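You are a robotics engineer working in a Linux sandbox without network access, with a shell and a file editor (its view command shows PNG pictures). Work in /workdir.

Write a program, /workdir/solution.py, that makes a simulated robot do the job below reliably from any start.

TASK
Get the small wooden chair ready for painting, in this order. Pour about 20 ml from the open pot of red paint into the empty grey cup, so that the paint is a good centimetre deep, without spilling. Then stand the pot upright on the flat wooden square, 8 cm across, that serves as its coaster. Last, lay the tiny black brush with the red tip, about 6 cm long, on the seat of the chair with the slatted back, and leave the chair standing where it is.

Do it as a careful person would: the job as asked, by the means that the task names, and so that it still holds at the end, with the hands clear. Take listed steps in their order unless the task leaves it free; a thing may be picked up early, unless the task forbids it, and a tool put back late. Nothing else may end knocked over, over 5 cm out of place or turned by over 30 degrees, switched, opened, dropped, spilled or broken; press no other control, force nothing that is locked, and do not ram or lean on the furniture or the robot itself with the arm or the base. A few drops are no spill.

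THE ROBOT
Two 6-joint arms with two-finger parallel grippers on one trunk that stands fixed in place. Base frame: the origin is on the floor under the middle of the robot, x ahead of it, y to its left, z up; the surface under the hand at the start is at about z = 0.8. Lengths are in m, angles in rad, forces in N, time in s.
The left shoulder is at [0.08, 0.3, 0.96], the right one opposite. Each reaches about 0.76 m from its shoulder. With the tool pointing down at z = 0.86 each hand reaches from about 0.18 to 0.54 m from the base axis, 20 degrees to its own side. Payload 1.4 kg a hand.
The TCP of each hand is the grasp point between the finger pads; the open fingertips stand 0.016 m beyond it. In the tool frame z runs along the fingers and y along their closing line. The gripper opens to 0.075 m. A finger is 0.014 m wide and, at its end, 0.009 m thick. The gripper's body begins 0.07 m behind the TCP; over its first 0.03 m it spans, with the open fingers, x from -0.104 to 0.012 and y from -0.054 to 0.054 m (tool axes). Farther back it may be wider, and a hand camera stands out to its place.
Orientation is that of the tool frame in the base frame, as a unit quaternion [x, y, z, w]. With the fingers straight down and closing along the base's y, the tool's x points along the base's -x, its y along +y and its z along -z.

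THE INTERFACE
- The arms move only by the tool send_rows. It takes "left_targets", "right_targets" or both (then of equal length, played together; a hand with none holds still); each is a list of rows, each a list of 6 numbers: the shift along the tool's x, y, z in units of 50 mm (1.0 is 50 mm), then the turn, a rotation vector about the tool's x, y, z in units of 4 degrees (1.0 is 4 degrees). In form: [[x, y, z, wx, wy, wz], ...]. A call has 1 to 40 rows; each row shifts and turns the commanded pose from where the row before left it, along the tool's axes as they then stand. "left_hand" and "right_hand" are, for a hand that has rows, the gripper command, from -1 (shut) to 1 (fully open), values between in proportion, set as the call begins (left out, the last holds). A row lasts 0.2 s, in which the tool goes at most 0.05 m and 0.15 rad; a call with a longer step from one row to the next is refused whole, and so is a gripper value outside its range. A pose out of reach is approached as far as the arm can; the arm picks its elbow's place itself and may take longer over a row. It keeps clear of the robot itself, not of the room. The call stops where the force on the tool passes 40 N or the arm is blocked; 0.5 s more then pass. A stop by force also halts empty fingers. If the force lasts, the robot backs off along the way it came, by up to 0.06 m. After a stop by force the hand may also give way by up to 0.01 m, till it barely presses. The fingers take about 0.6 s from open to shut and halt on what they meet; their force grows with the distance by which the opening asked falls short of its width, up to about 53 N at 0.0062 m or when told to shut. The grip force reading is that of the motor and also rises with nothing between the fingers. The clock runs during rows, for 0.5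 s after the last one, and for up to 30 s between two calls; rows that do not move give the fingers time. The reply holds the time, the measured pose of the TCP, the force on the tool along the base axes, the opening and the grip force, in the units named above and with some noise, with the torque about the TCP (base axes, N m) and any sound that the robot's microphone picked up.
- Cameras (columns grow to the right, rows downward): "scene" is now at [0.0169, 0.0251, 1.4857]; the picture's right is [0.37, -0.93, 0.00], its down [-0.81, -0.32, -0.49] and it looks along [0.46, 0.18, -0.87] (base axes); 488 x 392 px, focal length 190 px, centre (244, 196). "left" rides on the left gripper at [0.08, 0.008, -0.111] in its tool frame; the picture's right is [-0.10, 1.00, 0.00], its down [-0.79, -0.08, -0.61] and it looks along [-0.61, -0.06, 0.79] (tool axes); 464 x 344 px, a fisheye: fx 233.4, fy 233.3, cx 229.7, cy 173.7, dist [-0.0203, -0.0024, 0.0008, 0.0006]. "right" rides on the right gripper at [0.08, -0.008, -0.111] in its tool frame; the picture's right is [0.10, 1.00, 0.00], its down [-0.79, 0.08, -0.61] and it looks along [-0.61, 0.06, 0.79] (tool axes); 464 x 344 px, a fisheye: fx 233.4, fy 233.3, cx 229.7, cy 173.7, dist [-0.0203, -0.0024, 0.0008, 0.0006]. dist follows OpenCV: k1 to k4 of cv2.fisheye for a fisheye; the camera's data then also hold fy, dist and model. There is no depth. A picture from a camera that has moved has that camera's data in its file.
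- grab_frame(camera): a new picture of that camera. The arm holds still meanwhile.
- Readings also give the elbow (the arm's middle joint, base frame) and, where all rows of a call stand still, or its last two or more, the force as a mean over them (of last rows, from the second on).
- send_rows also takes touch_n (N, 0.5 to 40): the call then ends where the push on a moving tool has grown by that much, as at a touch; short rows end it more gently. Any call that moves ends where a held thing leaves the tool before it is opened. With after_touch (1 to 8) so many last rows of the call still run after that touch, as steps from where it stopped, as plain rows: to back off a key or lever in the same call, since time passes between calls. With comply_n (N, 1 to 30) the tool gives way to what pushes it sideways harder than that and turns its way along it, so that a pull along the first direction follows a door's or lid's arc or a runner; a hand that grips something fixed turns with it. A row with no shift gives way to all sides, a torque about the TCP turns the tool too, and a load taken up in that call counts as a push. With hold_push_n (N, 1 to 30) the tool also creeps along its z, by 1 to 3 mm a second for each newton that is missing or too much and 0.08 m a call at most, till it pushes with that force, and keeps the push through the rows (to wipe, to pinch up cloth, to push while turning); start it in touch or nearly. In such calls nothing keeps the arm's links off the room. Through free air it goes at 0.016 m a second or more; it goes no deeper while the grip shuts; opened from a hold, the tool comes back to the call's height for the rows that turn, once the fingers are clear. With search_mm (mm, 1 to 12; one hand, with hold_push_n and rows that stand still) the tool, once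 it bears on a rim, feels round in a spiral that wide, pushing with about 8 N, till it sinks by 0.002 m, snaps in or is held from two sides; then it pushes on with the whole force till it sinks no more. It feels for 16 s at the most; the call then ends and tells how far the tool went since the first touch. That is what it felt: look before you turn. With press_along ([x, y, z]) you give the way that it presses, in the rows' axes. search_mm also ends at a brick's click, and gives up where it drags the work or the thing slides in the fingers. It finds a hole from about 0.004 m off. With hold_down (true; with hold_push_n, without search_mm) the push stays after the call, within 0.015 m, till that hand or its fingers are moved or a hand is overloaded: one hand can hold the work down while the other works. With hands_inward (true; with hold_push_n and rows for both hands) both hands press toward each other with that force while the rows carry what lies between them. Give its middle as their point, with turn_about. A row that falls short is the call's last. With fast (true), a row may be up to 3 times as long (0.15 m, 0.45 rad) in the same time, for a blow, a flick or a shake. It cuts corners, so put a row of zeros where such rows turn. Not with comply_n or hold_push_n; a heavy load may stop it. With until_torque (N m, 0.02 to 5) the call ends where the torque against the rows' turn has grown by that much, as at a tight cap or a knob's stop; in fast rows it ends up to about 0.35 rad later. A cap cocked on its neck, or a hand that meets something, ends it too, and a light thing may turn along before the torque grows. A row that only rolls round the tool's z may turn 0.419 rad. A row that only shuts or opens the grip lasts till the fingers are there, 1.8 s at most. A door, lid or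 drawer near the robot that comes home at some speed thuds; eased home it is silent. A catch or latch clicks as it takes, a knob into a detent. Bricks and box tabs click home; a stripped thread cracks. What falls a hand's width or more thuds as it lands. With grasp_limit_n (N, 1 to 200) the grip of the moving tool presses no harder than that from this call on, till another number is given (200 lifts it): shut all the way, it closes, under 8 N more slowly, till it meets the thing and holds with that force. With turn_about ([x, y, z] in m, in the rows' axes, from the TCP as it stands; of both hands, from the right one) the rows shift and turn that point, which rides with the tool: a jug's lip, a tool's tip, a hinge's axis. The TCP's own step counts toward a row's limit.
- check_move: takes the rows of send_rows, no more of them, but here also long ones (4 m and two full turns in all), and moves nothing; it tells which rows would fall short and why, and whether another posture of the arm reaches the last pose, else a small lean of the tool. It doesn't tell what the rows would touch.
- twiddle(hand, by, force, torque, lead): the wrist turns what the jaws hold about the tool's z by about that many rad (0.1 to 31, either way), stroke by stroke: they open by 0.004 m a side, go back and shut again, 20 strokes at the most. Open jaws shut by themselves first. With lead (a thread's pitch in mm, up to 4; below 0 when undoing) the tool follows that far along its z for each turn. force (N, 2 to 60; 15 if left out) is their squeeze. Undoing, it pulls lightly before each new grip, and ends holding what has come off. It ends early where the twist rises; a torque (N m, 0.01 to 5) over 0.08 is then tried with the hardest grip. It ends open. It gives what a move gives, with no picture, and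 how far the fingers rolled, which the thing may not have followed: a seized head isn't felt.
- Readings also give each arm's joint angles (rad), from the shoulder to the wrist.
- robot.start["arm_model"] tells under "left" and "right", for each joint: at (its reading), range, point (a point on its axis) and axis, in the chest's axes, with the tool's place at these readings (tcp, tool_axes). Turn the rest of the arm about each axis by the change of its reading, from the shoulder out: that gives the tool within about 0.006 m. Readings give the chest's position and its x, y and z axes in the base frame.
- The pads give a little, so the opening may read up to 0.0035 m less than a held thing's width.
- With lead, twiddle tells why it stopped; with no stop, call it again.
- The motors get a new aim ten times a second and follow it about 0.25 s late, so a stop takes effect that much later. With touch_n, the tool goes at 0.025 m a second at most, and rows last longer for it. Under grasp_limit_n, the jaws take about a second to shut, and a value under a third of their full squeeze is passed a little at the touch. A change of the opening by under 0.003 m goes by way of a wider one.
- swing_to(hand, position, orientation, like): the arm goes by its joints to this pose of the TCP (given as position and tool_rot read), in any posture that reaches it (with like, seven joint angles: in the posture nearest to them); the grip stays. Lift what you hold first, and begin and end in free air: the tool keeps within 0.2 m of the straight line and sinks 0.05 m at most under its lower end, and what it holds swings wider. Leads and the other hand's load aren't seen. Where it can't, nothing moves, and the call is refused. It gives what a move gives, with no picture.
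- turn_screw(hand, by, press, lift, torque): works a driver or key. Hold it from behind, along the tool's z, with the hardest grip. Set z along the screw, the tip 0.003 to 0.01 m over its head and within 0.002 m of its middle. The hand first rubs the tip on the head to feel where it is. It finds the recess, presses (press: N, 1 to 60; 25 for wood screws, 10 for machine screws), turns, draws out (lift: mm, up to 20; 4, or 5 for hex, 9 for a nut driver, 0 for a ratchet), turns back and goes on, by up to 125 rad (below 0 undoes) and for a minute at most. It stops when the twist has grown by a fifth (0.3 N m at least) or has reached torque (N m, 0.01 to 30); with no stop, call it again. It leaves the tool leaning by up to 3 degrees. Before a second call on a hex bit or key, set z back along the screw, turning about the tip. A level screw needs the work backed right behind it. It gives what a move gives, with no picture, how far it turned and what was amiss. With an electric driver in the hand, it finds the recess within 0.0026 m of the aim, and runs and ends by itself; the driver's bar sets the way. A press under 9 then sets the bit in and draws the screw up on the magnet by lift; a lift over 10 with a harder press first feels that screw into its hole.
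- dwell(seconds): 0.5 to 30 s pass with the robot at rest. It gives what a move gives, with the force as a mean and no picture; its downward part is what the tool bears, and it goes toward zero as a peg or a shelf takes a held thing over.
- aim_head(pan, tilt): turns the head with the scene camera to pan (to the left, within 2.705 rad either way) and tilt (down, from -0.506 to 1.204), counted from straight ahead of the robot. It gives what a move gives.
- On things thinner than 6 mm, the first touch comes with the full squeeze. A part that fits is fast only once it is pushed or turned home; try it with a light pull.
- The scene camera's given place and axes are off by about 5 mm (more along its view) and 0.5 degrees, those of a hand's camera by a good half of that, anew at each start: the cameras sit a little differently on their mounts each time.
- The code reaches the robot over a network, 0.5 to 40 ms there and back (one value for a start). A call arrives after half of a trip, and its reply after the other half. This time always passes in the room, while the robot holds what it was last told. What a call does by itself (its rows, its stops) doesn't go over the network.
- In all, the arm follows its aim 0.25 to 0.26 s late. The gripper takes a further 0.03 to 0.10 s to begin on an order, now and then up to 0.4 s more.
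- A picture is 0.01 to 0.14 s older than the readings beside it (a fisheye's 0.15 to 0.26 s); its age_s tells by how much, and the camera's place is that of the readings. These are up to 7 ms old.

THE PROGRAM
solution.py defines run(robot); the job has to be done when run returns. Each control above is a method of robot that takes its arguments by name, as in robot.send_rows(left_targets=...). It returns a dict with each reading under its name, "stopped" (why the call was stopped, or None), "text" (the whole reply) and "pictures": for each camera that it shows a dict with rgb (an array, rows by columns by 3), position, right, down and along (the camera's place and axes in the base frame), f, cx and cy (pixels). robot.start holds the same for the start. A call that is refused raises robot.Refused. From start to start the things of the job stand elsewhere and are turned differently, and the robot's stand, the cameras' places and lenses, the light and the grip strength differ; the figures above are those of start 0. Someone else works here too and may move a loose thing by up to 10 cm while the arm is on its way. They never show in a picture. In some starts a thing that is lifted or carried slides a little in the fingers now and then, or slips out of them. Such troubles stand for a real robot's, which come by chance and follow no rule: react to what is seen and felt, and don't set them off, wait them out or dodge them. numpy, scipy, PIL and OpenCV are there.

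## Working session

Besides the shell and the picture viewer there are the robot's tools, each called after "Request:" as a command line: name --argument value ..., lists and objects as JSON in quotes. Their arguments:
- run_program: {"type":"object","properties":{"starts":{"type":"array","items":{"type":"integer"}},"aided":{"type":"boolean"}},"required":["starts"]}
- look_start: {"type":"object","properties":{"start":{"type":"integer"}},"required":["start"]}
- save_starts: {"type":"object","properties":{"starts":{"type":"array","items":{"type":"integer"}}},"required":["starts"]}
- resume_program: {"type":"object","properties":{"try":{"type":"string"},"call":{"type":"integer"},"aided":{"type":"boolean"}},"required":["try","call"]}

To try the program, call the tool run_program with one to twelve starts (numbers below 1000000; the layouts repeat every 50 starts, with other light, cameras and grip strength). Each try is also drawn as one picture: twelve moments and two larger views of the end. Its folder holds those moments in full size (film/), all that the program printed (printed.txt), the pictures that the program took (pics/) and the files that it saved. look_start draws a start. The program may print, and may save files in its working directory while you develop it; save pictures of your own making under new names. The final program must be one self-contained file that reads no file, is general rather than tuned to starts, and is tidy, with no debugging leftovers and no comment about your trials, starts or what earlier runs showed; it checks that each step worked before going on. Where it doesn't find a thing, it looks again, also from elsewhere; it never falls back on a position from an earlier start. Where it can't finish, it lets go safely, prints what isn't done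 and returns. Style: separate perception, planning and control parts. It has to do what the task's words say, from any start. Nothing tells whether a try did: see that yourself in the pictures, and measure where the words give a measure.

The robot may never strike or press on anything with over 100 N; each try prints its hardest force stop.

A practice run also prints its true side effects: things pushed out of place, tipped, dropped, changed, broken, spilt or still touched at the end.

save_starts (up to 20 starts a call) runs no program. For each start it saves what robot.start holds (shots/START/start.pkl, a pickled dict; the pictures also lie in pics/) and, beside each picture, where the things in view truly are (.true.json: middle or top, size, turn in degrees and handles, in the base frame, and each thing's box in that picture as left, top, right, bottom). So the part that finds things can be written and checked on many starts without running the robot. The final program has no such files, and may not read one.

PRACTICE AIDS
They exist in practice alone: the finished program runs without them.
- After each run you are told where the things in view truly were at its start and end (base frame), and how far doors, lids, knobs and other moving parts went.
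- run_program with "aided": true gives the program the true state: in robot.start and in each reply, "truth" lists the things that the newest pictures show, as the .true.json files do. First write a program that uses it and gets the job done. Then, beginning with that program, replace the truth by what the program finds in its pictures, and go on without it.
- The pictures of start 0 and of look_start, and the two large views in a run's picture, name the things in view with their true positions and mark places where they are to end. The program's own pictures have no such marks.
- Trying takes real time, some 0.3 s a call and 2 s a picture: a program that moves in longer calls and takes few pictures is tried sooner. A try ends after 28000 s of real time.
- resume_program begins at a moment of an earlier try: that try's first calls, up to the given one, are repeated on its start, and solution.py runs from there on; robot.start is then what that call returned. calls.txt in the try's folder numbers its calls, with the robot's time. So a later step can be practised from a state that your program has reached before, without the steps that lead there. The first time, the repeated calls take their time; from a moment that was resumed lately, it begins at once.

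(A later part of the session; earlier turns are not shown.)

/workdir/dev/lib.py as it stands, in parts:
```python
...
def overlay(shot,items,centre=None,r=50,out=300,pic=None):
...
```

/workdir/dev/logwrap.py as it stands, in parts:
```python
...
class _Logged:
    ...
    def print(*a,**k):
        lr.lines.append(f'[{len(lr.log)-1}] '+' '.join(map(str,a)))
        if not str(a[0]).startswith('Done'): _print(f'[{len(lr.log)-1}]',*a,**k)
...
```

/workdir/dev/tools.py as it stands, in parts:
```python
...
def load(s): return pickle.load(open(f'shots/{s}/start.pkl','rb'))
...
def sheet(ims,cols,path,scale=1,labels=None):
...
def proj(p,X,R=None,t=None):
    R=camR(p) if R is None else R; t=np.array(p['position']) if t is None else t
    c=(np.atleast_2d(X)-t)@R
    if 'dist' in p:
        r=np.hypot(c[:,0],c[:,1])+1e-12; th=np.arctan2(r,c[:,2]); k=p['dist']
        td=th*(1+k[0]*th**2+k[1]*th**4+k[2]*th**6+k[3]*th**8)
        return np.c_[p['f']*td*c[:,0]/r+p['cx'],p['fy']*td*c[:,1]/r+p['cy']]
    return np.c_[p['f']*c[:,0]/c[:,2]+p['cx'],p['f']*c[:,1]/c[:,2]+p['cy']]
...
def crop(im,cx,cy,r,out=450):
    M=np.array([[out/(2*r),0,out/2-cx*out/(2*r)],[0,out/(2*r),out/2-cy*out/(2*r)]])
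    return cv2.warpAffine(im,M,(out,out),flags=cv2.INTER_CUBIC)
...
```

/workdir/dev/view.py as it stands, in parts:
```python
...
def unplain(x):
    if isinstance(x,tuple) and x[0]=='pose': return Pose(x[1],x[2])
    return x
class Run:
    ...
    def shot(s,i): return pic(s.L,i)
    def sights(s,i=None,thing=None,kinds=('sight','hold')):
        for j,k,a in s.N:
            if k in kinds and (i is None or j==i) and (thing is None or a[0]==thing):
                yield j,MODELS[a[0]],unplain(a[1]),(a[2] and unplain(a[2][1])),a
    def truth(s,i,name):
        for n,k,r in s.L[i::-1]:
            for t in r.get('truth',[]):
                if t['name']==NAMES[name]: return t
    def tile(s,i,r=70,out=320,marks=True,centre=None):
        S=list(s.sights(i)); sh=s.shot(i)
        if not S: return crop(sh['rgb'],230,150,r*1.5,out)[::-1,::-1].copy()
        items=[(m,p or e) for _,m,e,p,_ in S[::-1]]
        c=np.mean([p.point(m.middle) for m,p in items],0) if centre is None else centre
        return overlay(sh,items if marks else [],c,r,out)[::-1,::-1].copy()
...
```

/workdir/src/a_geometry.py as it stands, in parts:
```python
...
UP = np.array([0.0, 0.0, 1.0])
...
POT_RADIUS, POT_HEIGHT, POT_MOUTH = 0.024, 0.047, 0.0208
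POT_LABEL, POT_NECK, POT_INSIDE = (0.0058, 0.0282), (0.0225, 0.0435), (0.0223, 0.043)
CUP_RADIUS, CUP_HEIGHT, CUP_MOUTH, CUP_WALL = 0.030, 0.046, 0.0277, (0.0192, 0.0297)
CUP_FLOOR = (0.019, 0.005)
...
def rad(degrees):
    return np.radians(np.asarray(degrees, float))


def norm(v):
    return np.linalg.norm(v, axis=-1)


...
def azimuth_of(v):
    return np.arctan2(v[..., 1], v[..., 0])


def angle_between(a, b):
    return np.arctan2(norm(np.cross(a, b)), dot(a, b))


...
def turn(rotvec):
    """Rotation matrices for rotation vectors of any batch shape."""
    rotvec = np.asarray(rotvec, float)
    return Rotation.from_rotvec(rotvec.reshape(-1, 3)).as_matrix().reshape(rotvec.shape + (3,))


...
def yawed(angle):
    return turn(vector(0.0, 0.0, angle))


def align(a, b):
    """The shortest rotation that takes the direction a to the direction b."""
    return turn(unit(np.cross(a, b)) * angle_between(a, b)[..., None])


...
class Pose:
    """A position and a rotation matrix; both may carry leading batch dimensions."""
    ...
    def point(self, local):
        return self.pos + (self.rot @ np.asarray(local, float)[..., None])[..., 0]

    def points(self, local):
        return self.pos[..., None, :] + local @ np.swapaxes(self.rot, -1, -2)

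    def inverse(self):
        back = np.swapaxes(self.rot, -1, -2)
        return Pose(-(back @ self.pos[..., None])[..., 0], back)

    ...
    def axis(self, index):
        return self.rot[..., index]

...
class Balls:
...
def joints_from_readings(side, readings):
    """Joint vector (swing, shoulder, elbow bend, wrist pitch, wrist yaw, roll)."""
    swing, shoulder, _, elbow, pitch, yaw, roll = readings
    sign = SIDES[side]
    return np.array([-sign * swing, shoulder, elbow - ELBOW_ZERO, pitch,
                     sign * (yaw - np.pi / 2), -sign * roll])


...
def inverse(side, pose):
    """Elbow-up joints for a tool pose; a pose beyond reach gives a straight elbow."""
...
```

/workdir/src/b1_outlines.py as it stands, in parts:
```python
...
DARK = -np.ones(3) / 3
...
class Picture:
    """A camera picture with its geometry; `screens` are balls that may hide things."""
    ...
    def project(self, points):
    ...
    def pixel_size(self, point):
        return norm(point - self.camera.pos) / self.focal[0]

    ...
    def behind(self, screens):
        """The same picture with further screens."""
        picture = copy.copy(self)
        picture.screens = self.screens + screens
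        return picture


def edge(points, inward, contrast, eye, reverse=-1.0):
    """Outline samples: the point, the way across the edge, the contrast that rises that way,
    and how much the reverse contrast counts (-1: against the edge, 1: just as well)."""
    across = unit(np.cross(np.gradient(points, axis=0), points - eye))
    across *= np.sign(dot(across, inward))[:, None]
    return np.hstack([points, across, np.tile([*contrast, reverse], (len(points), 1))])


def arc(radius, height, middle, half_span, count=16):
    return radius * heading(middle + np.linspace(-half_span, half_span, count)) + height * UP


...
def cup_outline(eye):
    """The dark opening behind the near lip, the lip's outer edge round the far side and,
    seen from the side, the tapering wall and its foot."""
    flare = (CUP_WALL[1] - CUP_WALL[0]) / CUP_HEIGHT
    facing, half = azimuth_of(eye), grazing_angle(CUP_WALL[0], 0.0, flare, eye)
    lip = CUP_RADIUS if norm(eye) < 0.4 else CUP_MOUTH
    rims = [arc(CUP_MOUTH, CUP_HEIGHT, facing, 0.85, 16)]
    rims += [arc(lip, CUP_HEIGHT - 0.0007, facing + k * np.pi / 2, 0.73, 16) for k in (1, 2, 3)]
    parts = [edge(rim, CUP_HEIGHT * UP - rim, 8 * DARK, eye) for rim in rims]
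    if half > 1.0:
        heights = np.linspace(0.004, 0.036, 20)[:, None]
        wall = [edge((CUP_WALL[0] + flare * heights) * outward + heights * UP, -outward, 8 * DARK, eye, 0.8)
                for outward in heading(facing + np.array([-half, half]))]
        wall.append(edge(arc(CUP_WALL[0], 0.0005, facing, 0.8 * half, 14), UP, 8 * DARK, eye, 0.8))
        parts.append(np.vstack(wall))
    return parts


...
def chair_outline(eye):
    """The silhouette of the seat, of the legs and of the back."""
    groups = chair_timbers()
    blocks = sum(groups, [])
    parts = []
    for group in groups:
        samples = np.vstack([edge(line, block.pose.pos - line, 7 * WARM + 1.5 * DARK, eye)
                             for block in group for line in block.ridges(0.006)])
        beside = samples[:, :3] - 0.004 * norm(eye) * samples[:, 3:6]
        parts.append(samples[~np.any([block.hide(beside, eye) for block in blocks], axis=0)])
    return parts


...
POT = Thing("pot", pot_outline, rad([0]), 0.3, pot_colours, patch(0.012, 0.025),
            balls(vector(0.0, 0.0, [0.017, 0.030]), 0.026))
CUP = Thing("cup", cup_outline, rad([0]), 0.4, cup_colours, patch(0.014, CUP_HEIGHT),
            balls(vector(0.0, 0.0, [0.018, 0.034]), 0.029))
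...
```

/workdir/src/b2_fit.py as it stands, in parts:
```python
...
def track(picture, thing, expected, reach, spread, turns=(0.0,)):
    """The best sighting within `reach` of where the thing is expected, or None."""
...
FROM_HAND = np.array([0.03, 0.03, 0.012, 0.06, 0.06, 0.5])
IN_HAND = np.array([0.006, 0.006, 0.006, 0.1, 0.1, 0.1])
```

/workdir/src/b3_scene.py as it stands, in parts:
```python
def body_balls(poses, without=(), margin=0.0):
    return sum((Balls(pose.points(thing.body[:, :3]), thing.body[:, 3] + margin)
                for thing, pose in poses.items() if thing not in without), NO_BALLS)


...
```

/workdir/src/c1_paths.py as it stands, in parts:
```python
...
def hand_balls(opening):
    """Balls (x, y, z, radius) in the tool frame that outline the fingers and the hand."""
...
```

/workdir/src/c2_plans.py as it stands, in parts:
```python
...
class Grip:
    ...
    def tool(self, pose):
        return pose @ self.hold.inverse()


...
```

View /workdir/pics/a.png

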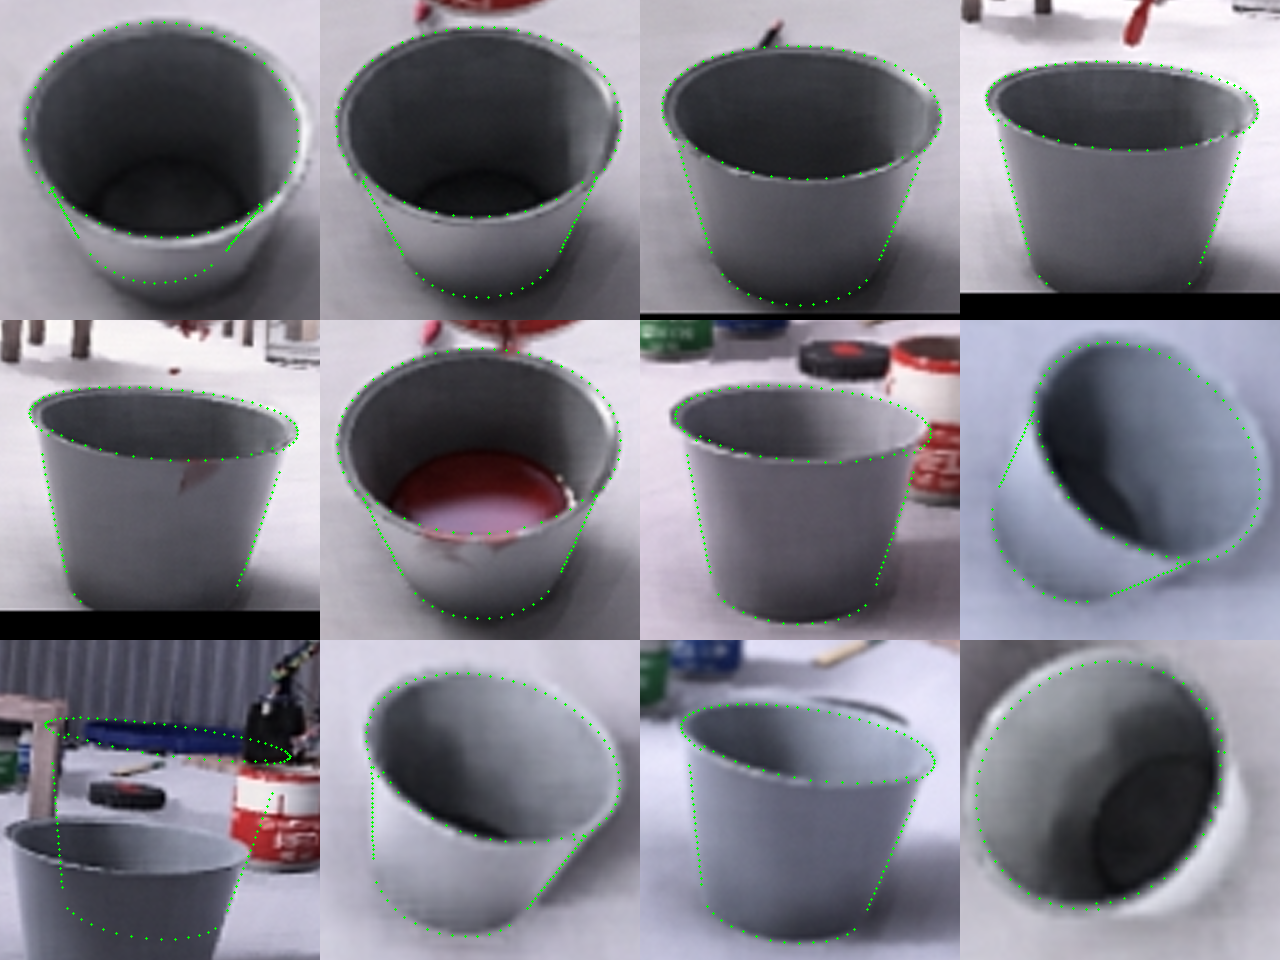

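```bash
cd /workdir; python - <<'EOF'
def sub(path, old, new, count=1):
    s=open(path).read(); assert old in s, (path, old); open(path,'w').write(s.replace(old,new,count))
sub('src/b1_outlines.py','''    lip = CUP_RADIUS if norm(eye) < 0.4 else CUP_MOUTH
    rims = [arc(CUP_MOUTH, CUP_HEIGHT, facing, 0.85, 16)]
    rims += [arc(lip, CUP_HEIGHT - 0.0007, facing + k * np.pi / 2, 0.73, 16) for k in (1, 2, 3)]
    parts = [edge(rim, CUP_HEIGHT * UP - rim, 8 * DARK, eye) for rim in rims]
''','''    parts = []
    for quarter in range(4):
        lip = arc(CUP_RADIUS - CUP_LIP, CUP_HEIGHT - CUP_LIP, facing + quarter * np.pi / 2, 0.73, 16)
        parts.append(edge(lip, -lip * [1, 1, 0], 8 * DARK, eye))
        parts[-1][:, :3] += parts[-1][:, 3:6] * (-CUP_LIP if quarter and norm(eye) < 0.4 else CUP_LIP)
''')
sub('src/a_geometry.py','CUP_RADIUS, CUP_HEIGHT, CUP_MOUTH, CUP_WALL = 0.030, 0.046, 0.0277, (0.0192, 0.0297)','CUP_RADIUS, CUP_HEIGHT, CUP_MOUTH, CUP_LIP = 0.030, 0.046, 0.0278, 0.0011\nCUP_WALL = (0.0203, 0.0289)')
EOF
cat > dev/al2.py <<'EOF'
from dev.view import *
def refit(R,verbose=True):
    out=[]
    for j,m,e,cup,a in R.sights(thing='cup'):
        hold=[x for x in R.sights(j,'pot')]
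        if not hold or hold[0][3] is None or cup is None: continue
        P=Picture(R.shot(j)); arm=a[3]; tool=unplain(arm[2]); h=hand_balls(arm[3]); P=P.behind(Balls(tool.points(h[:,:3]),h[:,3]+.002))
        x=track(P,POT,hold[0][3],.004,IN_HAND); y=track(P.behind(body_balls({POT:hold[0][3]})),CUP,cup,.008,FROM_HAND)
        if not(x and y): print(j,'fail'); continue
        pot,cup=x.pose,y.pose; p=R.truth(j,'pot'); c=R.truth(j,'cup'); Y=yawed(azimuth_of(np.cross(UP,tool.axis(1)))+np.pi)
        est=(align(UP,cup.axis(2)).T@(pot.point([0,0,POT_HEIGHT/2])-cup.point([0,0,CUP_HEIGHT/2])))@Y
        tr=(np.array(p['centre'])-np.array(c['centre']))@Y
        out.append([j,np.degrees(angle_between(pot.axis(2),cup.axis(2))),p.get('tilt',0),*((est-tr)*1000),x.score,y.score])
    return np.array(out)
if __name__=='__main__': print(np.round(refit(Run(sys.argv[1])),2))
EOF
python -m dev.al2 008_start11
python - <<'EOF'
from dev.view import *
R=Run('008_start11'); ims=[]
for i in (28,30,32,90):
    _,m,e,p,_=[x for x in R.sights(i,'cup')][0]
    P=Picture(R.shot(i)); p=track(P,CUP,p,.008,FROM_HAND).pose
    sh=dict(R.shot(i)); sh['rgb']=np.clip(255*(sh['rgb']/255.)**.55,0,255).astype(np.uint8)
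    r=.036/P.pixel_size(p.pos); c3=p.point([0,0,.035]); c=P.project(c3)
    im=overlay(sh,[(CUP,p)],c3,r,600)
    for rr,z,col in((.0195,.001,(255,255,0)),(.0203,.005,(0,255,255)),(.0222,.015,(255,0,255))):
        for u in (P.project(p.points(arc(rr,z,0,np.pi,40)))-c)*300/r+300: cv2.circle(im,(int(u[0]),int(u[1])),1,col,-1)
    ims.append(im[::-1,::-1].copy())
sheet(ims,2,'pics/a.png',scale=.9)
EOF
```

```text
[[28.   17.75 23.    3.22  8.85 14.42  0.47  0.99]
 [30.   19.63 24.   -0.86  1.86  8.95  0.47  0.83]
 [34.   35.98 36.    0.56 -0.38 -0.18  0.42  0.78]
 [36.   42.13 43.    0.85  0.25 -1.35  0.39  0.78]
 [38.   49.36 50.    1.21 -0.14  0.04  0.34  0.88]
 [40.   52.76 54.    1.72 -0.04 -0.24  0.37  0.91]
 [48.   28.58 27.   -1.84  0.65  1.24  0.43  0.8 ]
 [52.   36.01 35.   -5.98  2.57  5.8   0.38  0.8 ]
 [54.   40.7  42.    1.23  0.49 -0.18  0.38  0.76]
 [56.   47.49 49.    0.92  0.39  0.    0.4   0.91]
 [58.   54.25 56.    1.69 -0.13  0.54  0.39  0.89]
 [60.   56.4  58.    1.69  0.69  2.02  0.36  0.87]
 [68.   30.48 27.   -1.92  1.46  0.39  0.44  0.73]
 [72.   34.2  34.    0.39  0.64 -0.4   0.4   0.72]
 [74.   40.62 41.    1.41  0.85 -0.23  0.39  0.74]
 [76.   46.85 48.    1.26 -0.35  0.19  0.4   0.89]
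 [78.   53.78 55.    1.8  -0.01  0.72  0.4   0.87]
 [80.   59.8  61.    0.76  0.07  0.78  0.37  0.85]
 [88.   29.17 26.   -2.71  0.89  1.74  0.45  0.74]]
```

View /workdir/pics/a.png

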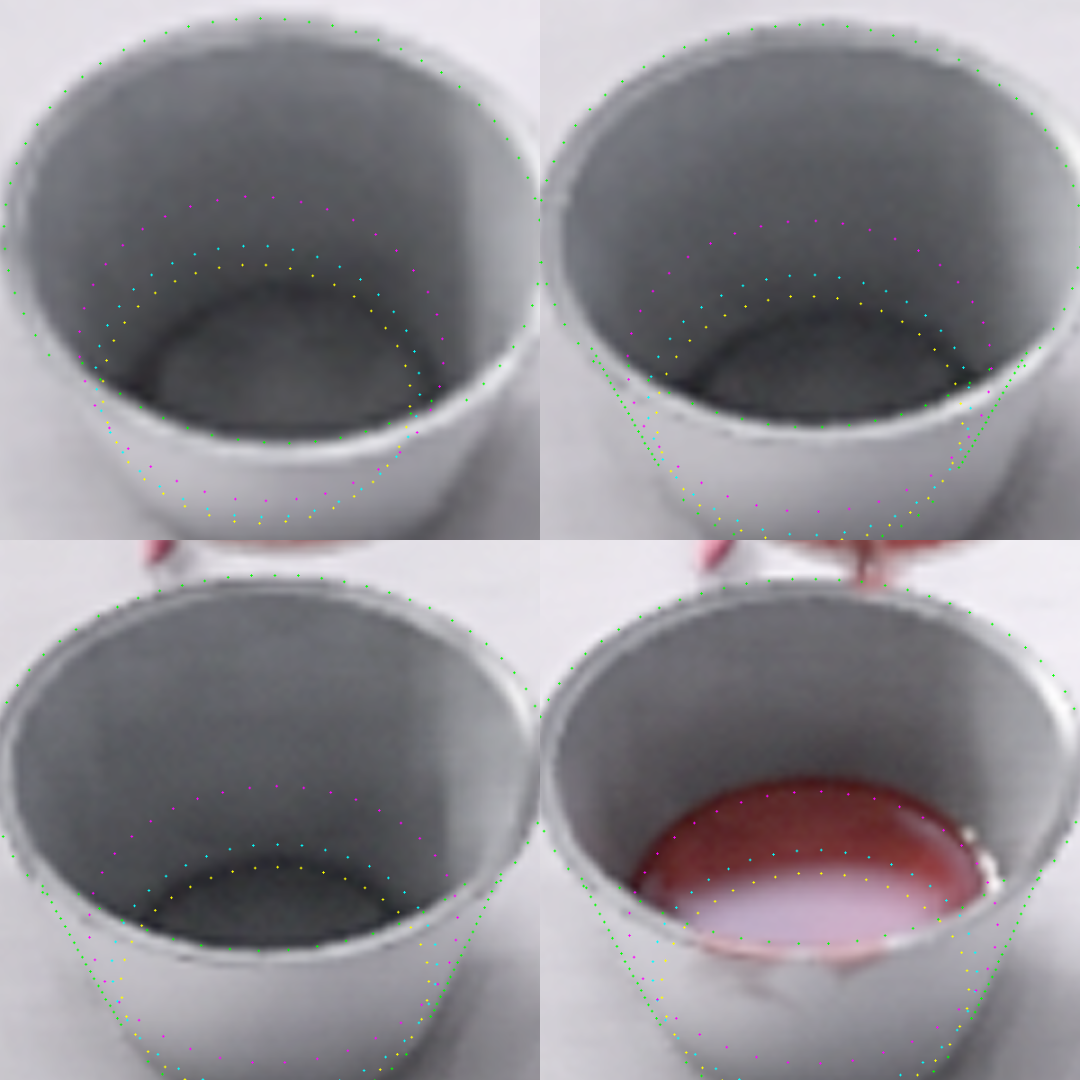

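```bash
cd /workdir; python - <<'EOF'
from tools import *
L=pickle.load(open('/workdir/runs/005_start13/log.pkl','rb'))
ims=[];lab=[]
for i in (29,31,36,38,43,45,50,52,57,59,64,68):
    sh=L[i][-1]['pictures']['left']; T={t['name']:t for t in L[i][-1].get('truth',[])}
    c=proj(sh,np.array(T['paint mixing cup']['centre'])+[0,0,.045])[0]
    ims.append(crop(sh['rgb'],c[0],c[1],75,300)[::-1,::-1].copy()); lab.append(f"{i} {T.get('pot of red paint',{}).get('tilt')}")
sheet(ims,4,'pics/a.png',labels=lab)
EOF
```

```text
(no output)
```

View /workdir/pics/a.png

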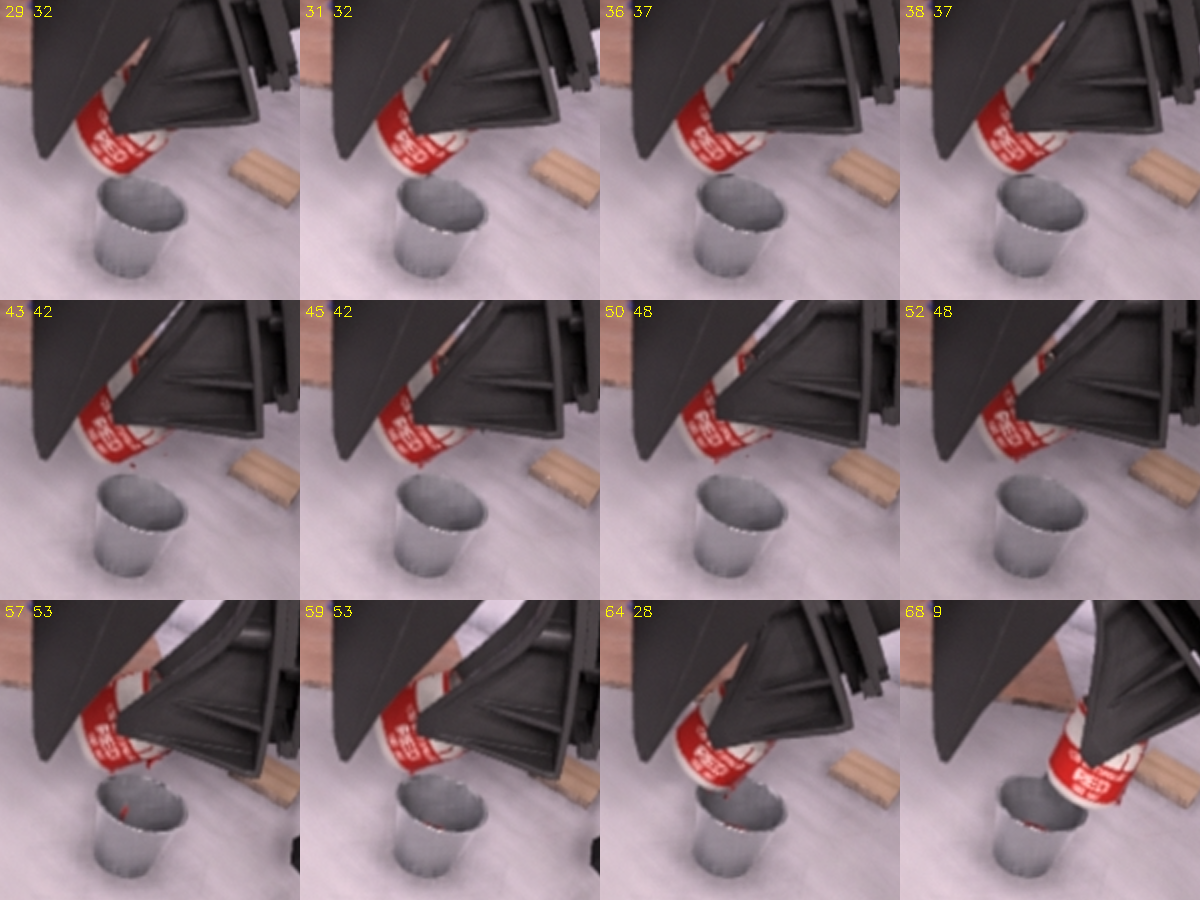

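```bash
cd /workdir; python - <<'EOF'
from dev.view import *
R=Run('008_start11')
prev={}
for i,(n,k,r) in enumerate(R.L):
    for t in r.get('truth',[]):
        if t['name'] in (NAMES['chair'],NAMES['brush'],NAMES['coaster']) and prev.get(t['name'])!=(t['centre'],t['yaw']): print(i,t['name'],t['centre'],t['yaw'],t.get('tilt')); prev[t['name']]=(t['centre'],t['yaw'])
for i in list(range(106,118))+list(range(130,142))+list(range(151,162)):
    n,k,r=R.L[i]; s='right' if i<120 else 'left'
    print(i,n,len(k.get(s+'_targets',[])),np.array(r[s+'_position'])*1000,r[s+'_contact_force'],r[s+'_gripper_width'],'truth' in r and len(r['truth']))
sheet([R.tile(i,90,marks=m) for i,m in ((125,1),(129,1),(143,1),(146,1),(150,1),(162,1),(105,1),(118,1))],4,'pics/a.png')
EOF
```

```text
0 seat blank [0.49, -0.223, 0.804] 129.0 0
0 small wooden chair [0.448, 0.338, 0.885] 119.0 0
9 stubby brush [0.462, 0.128, 0.802] -121.0 0
140 stubby brush [0.465, 0.126, 0.803] -121.0 2
141 stubby brush [0.465, 0.126, 0.81] -122.0 2
142 stubby brush [0.468, 0.128, 0.851] -122.0 2
144 stubby brush [0.424, 0.272, 0.928] 133.0 10
145 stubby brush [0.434, 0.318, 0.969] 83.0 4
147 stubby brush [0.438, 0.323, 0.917] 87.0 1
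149 stubby brush [0.434, 0.325, 0.888] 87.0 1
151 stubby brush [0.431, 0.331, 0.884] 86.0 1
152 stubby brush [0.432, 0.332, 0.883] 86.0 1
153 stubby brush [0.431, 0.331, 0.878] 86.0 1
154 stubby brush [0.431, 0.331, 0.876] 86.0 1
155 stubby brush [0.432, 0.331, 0.874] 86.0 1
156 stubby brush [0.432, 0.331, 0.873] 86.0 1
160 stubby brush [0.435, 0.331, 0.873] 86.0 0
160 small wooden chair [0.452, 0.338, 0.885] 119.0 0
106 send_rows 3 [ 490.1 -217.8  846. ] [0.2, 0.8, 0.5] 0.0459 5
107 send_rows 2 [ 487.6 -217.9  841.9] [-2.6, -0.7, 0.7] 0.0459 5
108 send_rows 2 [ 486.6 -218.4  845.7] [-1.2, -0.6, -3.4] 0.0459 5
109 send_rows 2 [ 494.2 -218.7  846.9] [0.7, -0.3, 1.3] 0.0459 5
110 send_rows 3 [ 487.5 -217.5  843.6] [3.0, -0.4, -1.5] 0.0459 5
111 send_rows 2 [ 488.  -218.   841.1] [-0.4, -0.7, 0.8] 0.0459 5
112 send_rows 2 [ 490.  -217.3  840.5] [-3.1, 0.3, 0.1] 0.0459 5
113 send_rows 2 [ 490.9 -218.9  839.8] [-1.2, -0.2, 1.6] 0.0459 5
114 send_rows 3 [ 490.8 -217.2  839.4] [-0.4, 0.1, 3.2] 0.0459 5
115 send_rows 1 [ 491.2 -216.8  840. ] [8.1, 1.2, 2.3] 0.0459 5
116 send_rows 1 [ 490.5 -217.4  840.2] [-0.2, 0.8, -0.1] 0.0751 5
117 send_rows 5 [ 486.6 -214.7  887.6] [1.1, -1.0, -1.5] 0.0751 5
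130 send_rows 5 [464.6 126.8 816.3] [6.9, -0.7, -0.5] 0.0218 15
131 send_rows 2 [464.5 125.7 820.8] [1.4, 0.1, -3.1] 0.0218 15
132 send_rows 2 [470.2 124.1 823.6] [-1.2, 0.7, -0.7] 0.0218 15
133 send_rows 3 [465.4 126.4 821.7] [-0.5, 0.4, 0.9] 0.0218 15
134 send_rows 2 [466.2 126.  819.1] [-0.5, -0.7, 1.1] 0.0218 15
135 send_rows 2 [465.9 124.7 815.9] [-0.3, 0.1, 1.4] 0.0218 15
136 send_rows 2 [466.7 125.2 815.3] [2.5, -0.1, 3.0] 0.0218 15
137 send_rows 2 [466.7 125.5 815. ] [-0.9, -0.1, 4.7] 0.0218 15
138 send_rows 2 [466.8 124.9 814.9] [2.8, -0.2, 4.7] 0.0218 15
139 send_rows 1 [466.4 124.5 815.4] [4.4, 0.6, 3.5] 0.0218 15
140 send_rows 1 [468.4 123.8 814.9] [-2.3, 1.1, 1.6] 0.0038 15
141 send_rows 4 [469.5 124.1 823.6] [-0.2, 0.2, -1.5] 0.0038 15
151 send_rows 3 [428.7 329.4 903.6] [6.4, -1.1, 0.7] 0.0038 14
152 send_rows 2 [429.4 328.  901.4] [-0.5, 1.0, 2.4] 0.0038 14
153 send_rows 2 [428.7 328.2 896.8] [1.2, -0.3, 1.2] 0.0038 14
154 send_rows 2 [428.8 327.6 894.9] [-1.2, 0.3, 1.5] 0.0038 14
155 send_rows 2 [429.6 329.1 892.9] [3.1, -1.5, -0.1] 0.0038 14
156 send_rows 2 [429.4 327.4 891.7] [-2.5, -0.2, 2.5] 0.0038 14
157 send_rows 2 [429.4 328.9 891.4] [-0.7, -1.1, 3.6] 0.0031 14
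158 send_rows 3 [429.5 326.9 891.4] [1.6, -0.7, 5.4] 0.0031 14
159 send_rows 1 [429.3 327.4 891.7] [-2.1, 0.0, 1.9] 0.0031 14
160 send_rows 1 [427.9 328.1 891.8] [-2.7, 1.2, 3.1] 0.0176 14
161 send_rows 5 [427.2 318.2 933.9] [3.2, -0.9, -0.2] 0.0176 14
```

View /workdir/pics/a.png

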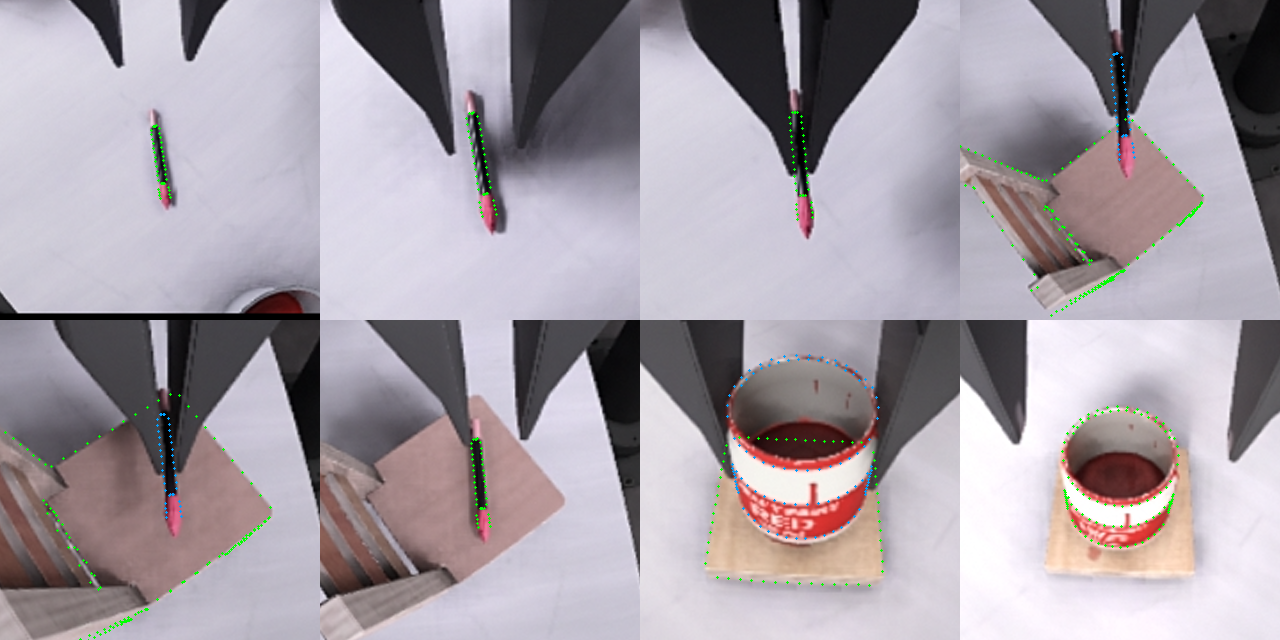

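```bash
cd /workdir; cat > dev/lead.py <<'EOF'
from dev.view import *
def leads(L,side):
    def pose(r): return Pose(np.array(r[f'{side}_position']),Rotation.from_quat(r[f'{side}_tool_rot']).as_matrix())
    cmd=pose(L[0][2]); q0=joints_from_readings(side,L[0][2][f'{side}_joint angles']); out=[]
    for i,(n,k,r) in enumerate(L):
        if n=='send_rows' and f'{side}_targets' in k:
            C=[inverse(side,cmd)]
            for row in k[f'{side}_targets']:
                row=np.array(row); cmd=Pose(cmd.pos+cmd.rot@row[:3]*.05,cmd.rot@turn(row[3:]*rad(4))); C.append(inverse(side,cmd))
            q=joints_from_readings(side,r[f'{side}_joint angles'])
            out.append((i,np.array(C),q0,q,inverse(side,pose(r)))); q0=q
            if r['stopped']: cmd=pose(r)
    return out
if __name__=='__main__':
    R=Run(sys.argv[1]); side=sys.argv[2]; lo,hi=int(sys.argv[3]),int(sys.argv[4])
    f=lambda v:' '.join(f'{x*1000:5.0f}' for x in v)
    for i,C,q0,q,qp in leads(R.L,side):
        if lo<=i<=hi: print(f'{i:3d} n{len(C)-1:2d} moved',f(q-q0),'| lead',f(C[-1]-q))
EOF
python -m dev.lead 008_start11 right 14 40; python -m dev.lead 008_start11 right 97 118;  python -m dev.lead 008_start11 left 123 160
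```

```text
 14 n 1 moved     0     0     2     0     0     0 | lead     2    -4     4    -7     1    -2
 15 n19 moved   644  1243 -1143   217   -94  1923 | lead     2    10     0    -0    -3     2
 17 n 6 moved    -7   192  -164   106    16    -5 | lead    -3    18   -14    11     3    -5
 19 n 8 moved   -12    -7   159  -141     2   -11 | lead    -6   -17    10   -10     7   -11
 21 n 3 moved   -11   -13    66   -72    12   -15 | lead    -3   -16     6    -4     4    -5
 22 n 1 moved    -1     0     2     0     2     0 | lead    -2   -16     4    -4     2    -5
 23 n 4 moved     1   -10   -39    42    -6    -6 | lead     0   -15    -8     7     0    -1
 24 n 5 moved     4   -17  -125   145     0     0 | lead     5   -12   -16     9     3     7
 26 n40 moved   213  -217   124  -234   -12 -1656 | lead     3   -22     9   -13     8     1
 27 n18 moved    -5  -126    89   -54   330  -705 | lead    -3   -18     6    -9     7    -1
 29 n 5 moved     3    23   146  -168    45    26 | lead     5     0    18   -20     9     7
 31 n10 moved    30    49    70  -158     2    35 | lead     2    13     1   -13     4     4
 33 n11 moved   -39  -138   297  -330    87    28 | lead    -3   -17     5   -19    15     4
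 35 n 9 moved   -21   -91   187  -215    46     9 | lead    -5   -20    11   -29    10     4
 37 n 8 moved   -15   -48   165  -251    36    33 | lead    -4   -20     9   -24    13     2
 39 n 6 moved   -30    -4    61  -112    60    31 | lead     1   -18     6   -19    10     5
 97 n11 moved   -28   -96    12   103    15   -22 | lead     0   -24    -1    -2     4     0
 99 n40 moved  -382    79  -157   386  -399  1366 | lead     0     2     1     1     6     7
100 n 7 moved   -81    14   -14    37    19   175 | lead    -2     2     1     4    10     7
102 n 6 moved   -10    94    61   -84   -30    12 | lead     0     7    -2     2    -2    11
104 n 7 moved   -11    14   100   -93    16    -3 | lead    -1    -0    14    -5    11    -0
106 n 3 moved    -7     2    19   -36    12    -7 | lead    -1     2    21   -12    13    -3
107 n 2 moved    -1     2    17   -14    11    -7 | lead     1     0     9    -4     4     2
108 n 2 moved     1    -4   -12    21    -7     5 | lead     4   -14    -4     4    -6     5
109 n 2 moved    -1     4   -10   -19    -6    -2 | lead     5     0    11    -6    -2     4
110 n 3 moved     1    -2    14     8     6     2 | lead     7   -15    10     8     5     4
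111 n 2 moved     0     2     8   -12    -2    -4 | lead     7     2     8    -7    -3     4
112 n 2 moved     2     1     0    -9     0     0 | lead     5     4     4    -6    -3     8
113 n 2 moved    -5     0     2    -5     0     2 | lead     3     7    16    -9    -4     6
114 n 3 moved     3     2     0    -2     0     2 | lead     7     8    21   -15    -4     4
115 n 1 moved     2    -3     2    -1     0    -2 | lead     5     4    11    -7    -4     6
116 n 1 moved    -2     0     0     3     0     0 | lead     7     4    11   -10    -4     6
117 n 5 moved     7   -60   -93   148     0     5 | lead     9   -19    -2     7    -4     9
123 n 1 moved     7    -2     5    -3     3    -7 | lead    -8     1     2    -4     6    -6
124 n26 moved -1331  1189  -946   204  -162 -1223 | lead    -2     4    -0     1     6    -7
126 n 6 moved   -46   110     7   -63     1   -86 | lead    -5    18   -14     7    -4    -9
128 n 8 moved   -26    62    32   -61    -3    37 | lead    -5     7    13   -12    -5     5
130 n 5 moved    -9   -54   129  -105    12   -80 | lead    -7   -14     2    -1     8    -6
131 n 2 moved    -3    -5   -10    18     4    -2 | lead    -6   -14   -15     6     6    -6
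132 n 2 moved     0    -3    -9   -12     0    -7 | lead    -2   -11    -7    -3    -1    -0
133 n 3 moved     2     1     7    12    -2     4 | lead    -0    10     9     2    -4     5
134 n 2 moved     0     5     3   -11     0     5 | lead    -3     9    10    -8    -1     2
135 n 2 moved    -4     4     5   -10     3    -4 | lead    -1     9     9    -6    -1     0
136 n 2 moved     2     0     2    -7    -1     2 | lead     2    13    10    -6    -6     2
137 n 2 moved     2     2     2     0    -2     0 | lead    -0    14    12   -14    -4    -0
138 n 2 moved     0     0     0    -2    -5     0 | lead    -3    18    15   -19     4    -2
139 n 1 moved    -2    -2     0     2     1    -2 | lead    -1    12     9    -9     3     1
140 n 1 moved     0     0     3   -12    -3    -1 | lead    -1    12     6     3     6     2
141 n 4 moved     2    -4   -29    38     0     0 | lead    -1   -25     1     3     5    -3
142 n 5 moved    10   -36  -101   141     0    10 | lead     4   -27     5    -3     6     8
144 n40 moved    61  -339   195    79   236  1892 | lead     5   -16     5    -4     3     8
145 n20 moved    28  -159    87    31   110   892 | lead     6   -11     6     1     2     9
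147 n 6 moved     0   102    82  -115    29   -68 | lead     6    18    -5     5     5    -6
149 n 7 moved     2    28    79   -89     7     0 | lead     8    11     5    -3     2     7
151 n 3 moved     9   -23    50   -37    12    26 | lead     4   -11     8   -10     4     2
152 n 2 moved    -4     3     4   -10     2    -2 | lead    -3    12     6    -5     3    -4
153 n 2 moved     0     6    10   -12    -2     0 | lead    -3    11     2    -1     1    -6
154 n 2 moved    -3     5     2    -4     4    -3 | lead    -0     8     6    -6     1    -3
155 n 2 moved     7    -2     9   -15    -4     1 | lead     1    -8     3    -0    -5     0
156 n 2 moved    -7     2     3    -4     2     0 | lead    -0    15     6    -5    -3     1
157 n 2 moved     5     0     2    -2     0     0 | lead     3    18    10   -12    -7     2
158 n 3 moved    -7     2     0    -1     4     0 | lead     2    20    16   -20   -11     3
159 n 1 moved     2    -2     0     1     0     0 | lead     0    16     6    -7    -6     2
160 n 1 moved    -2     2     0     6     3    -1 | lead     2    14     6   -13    -9     3
```

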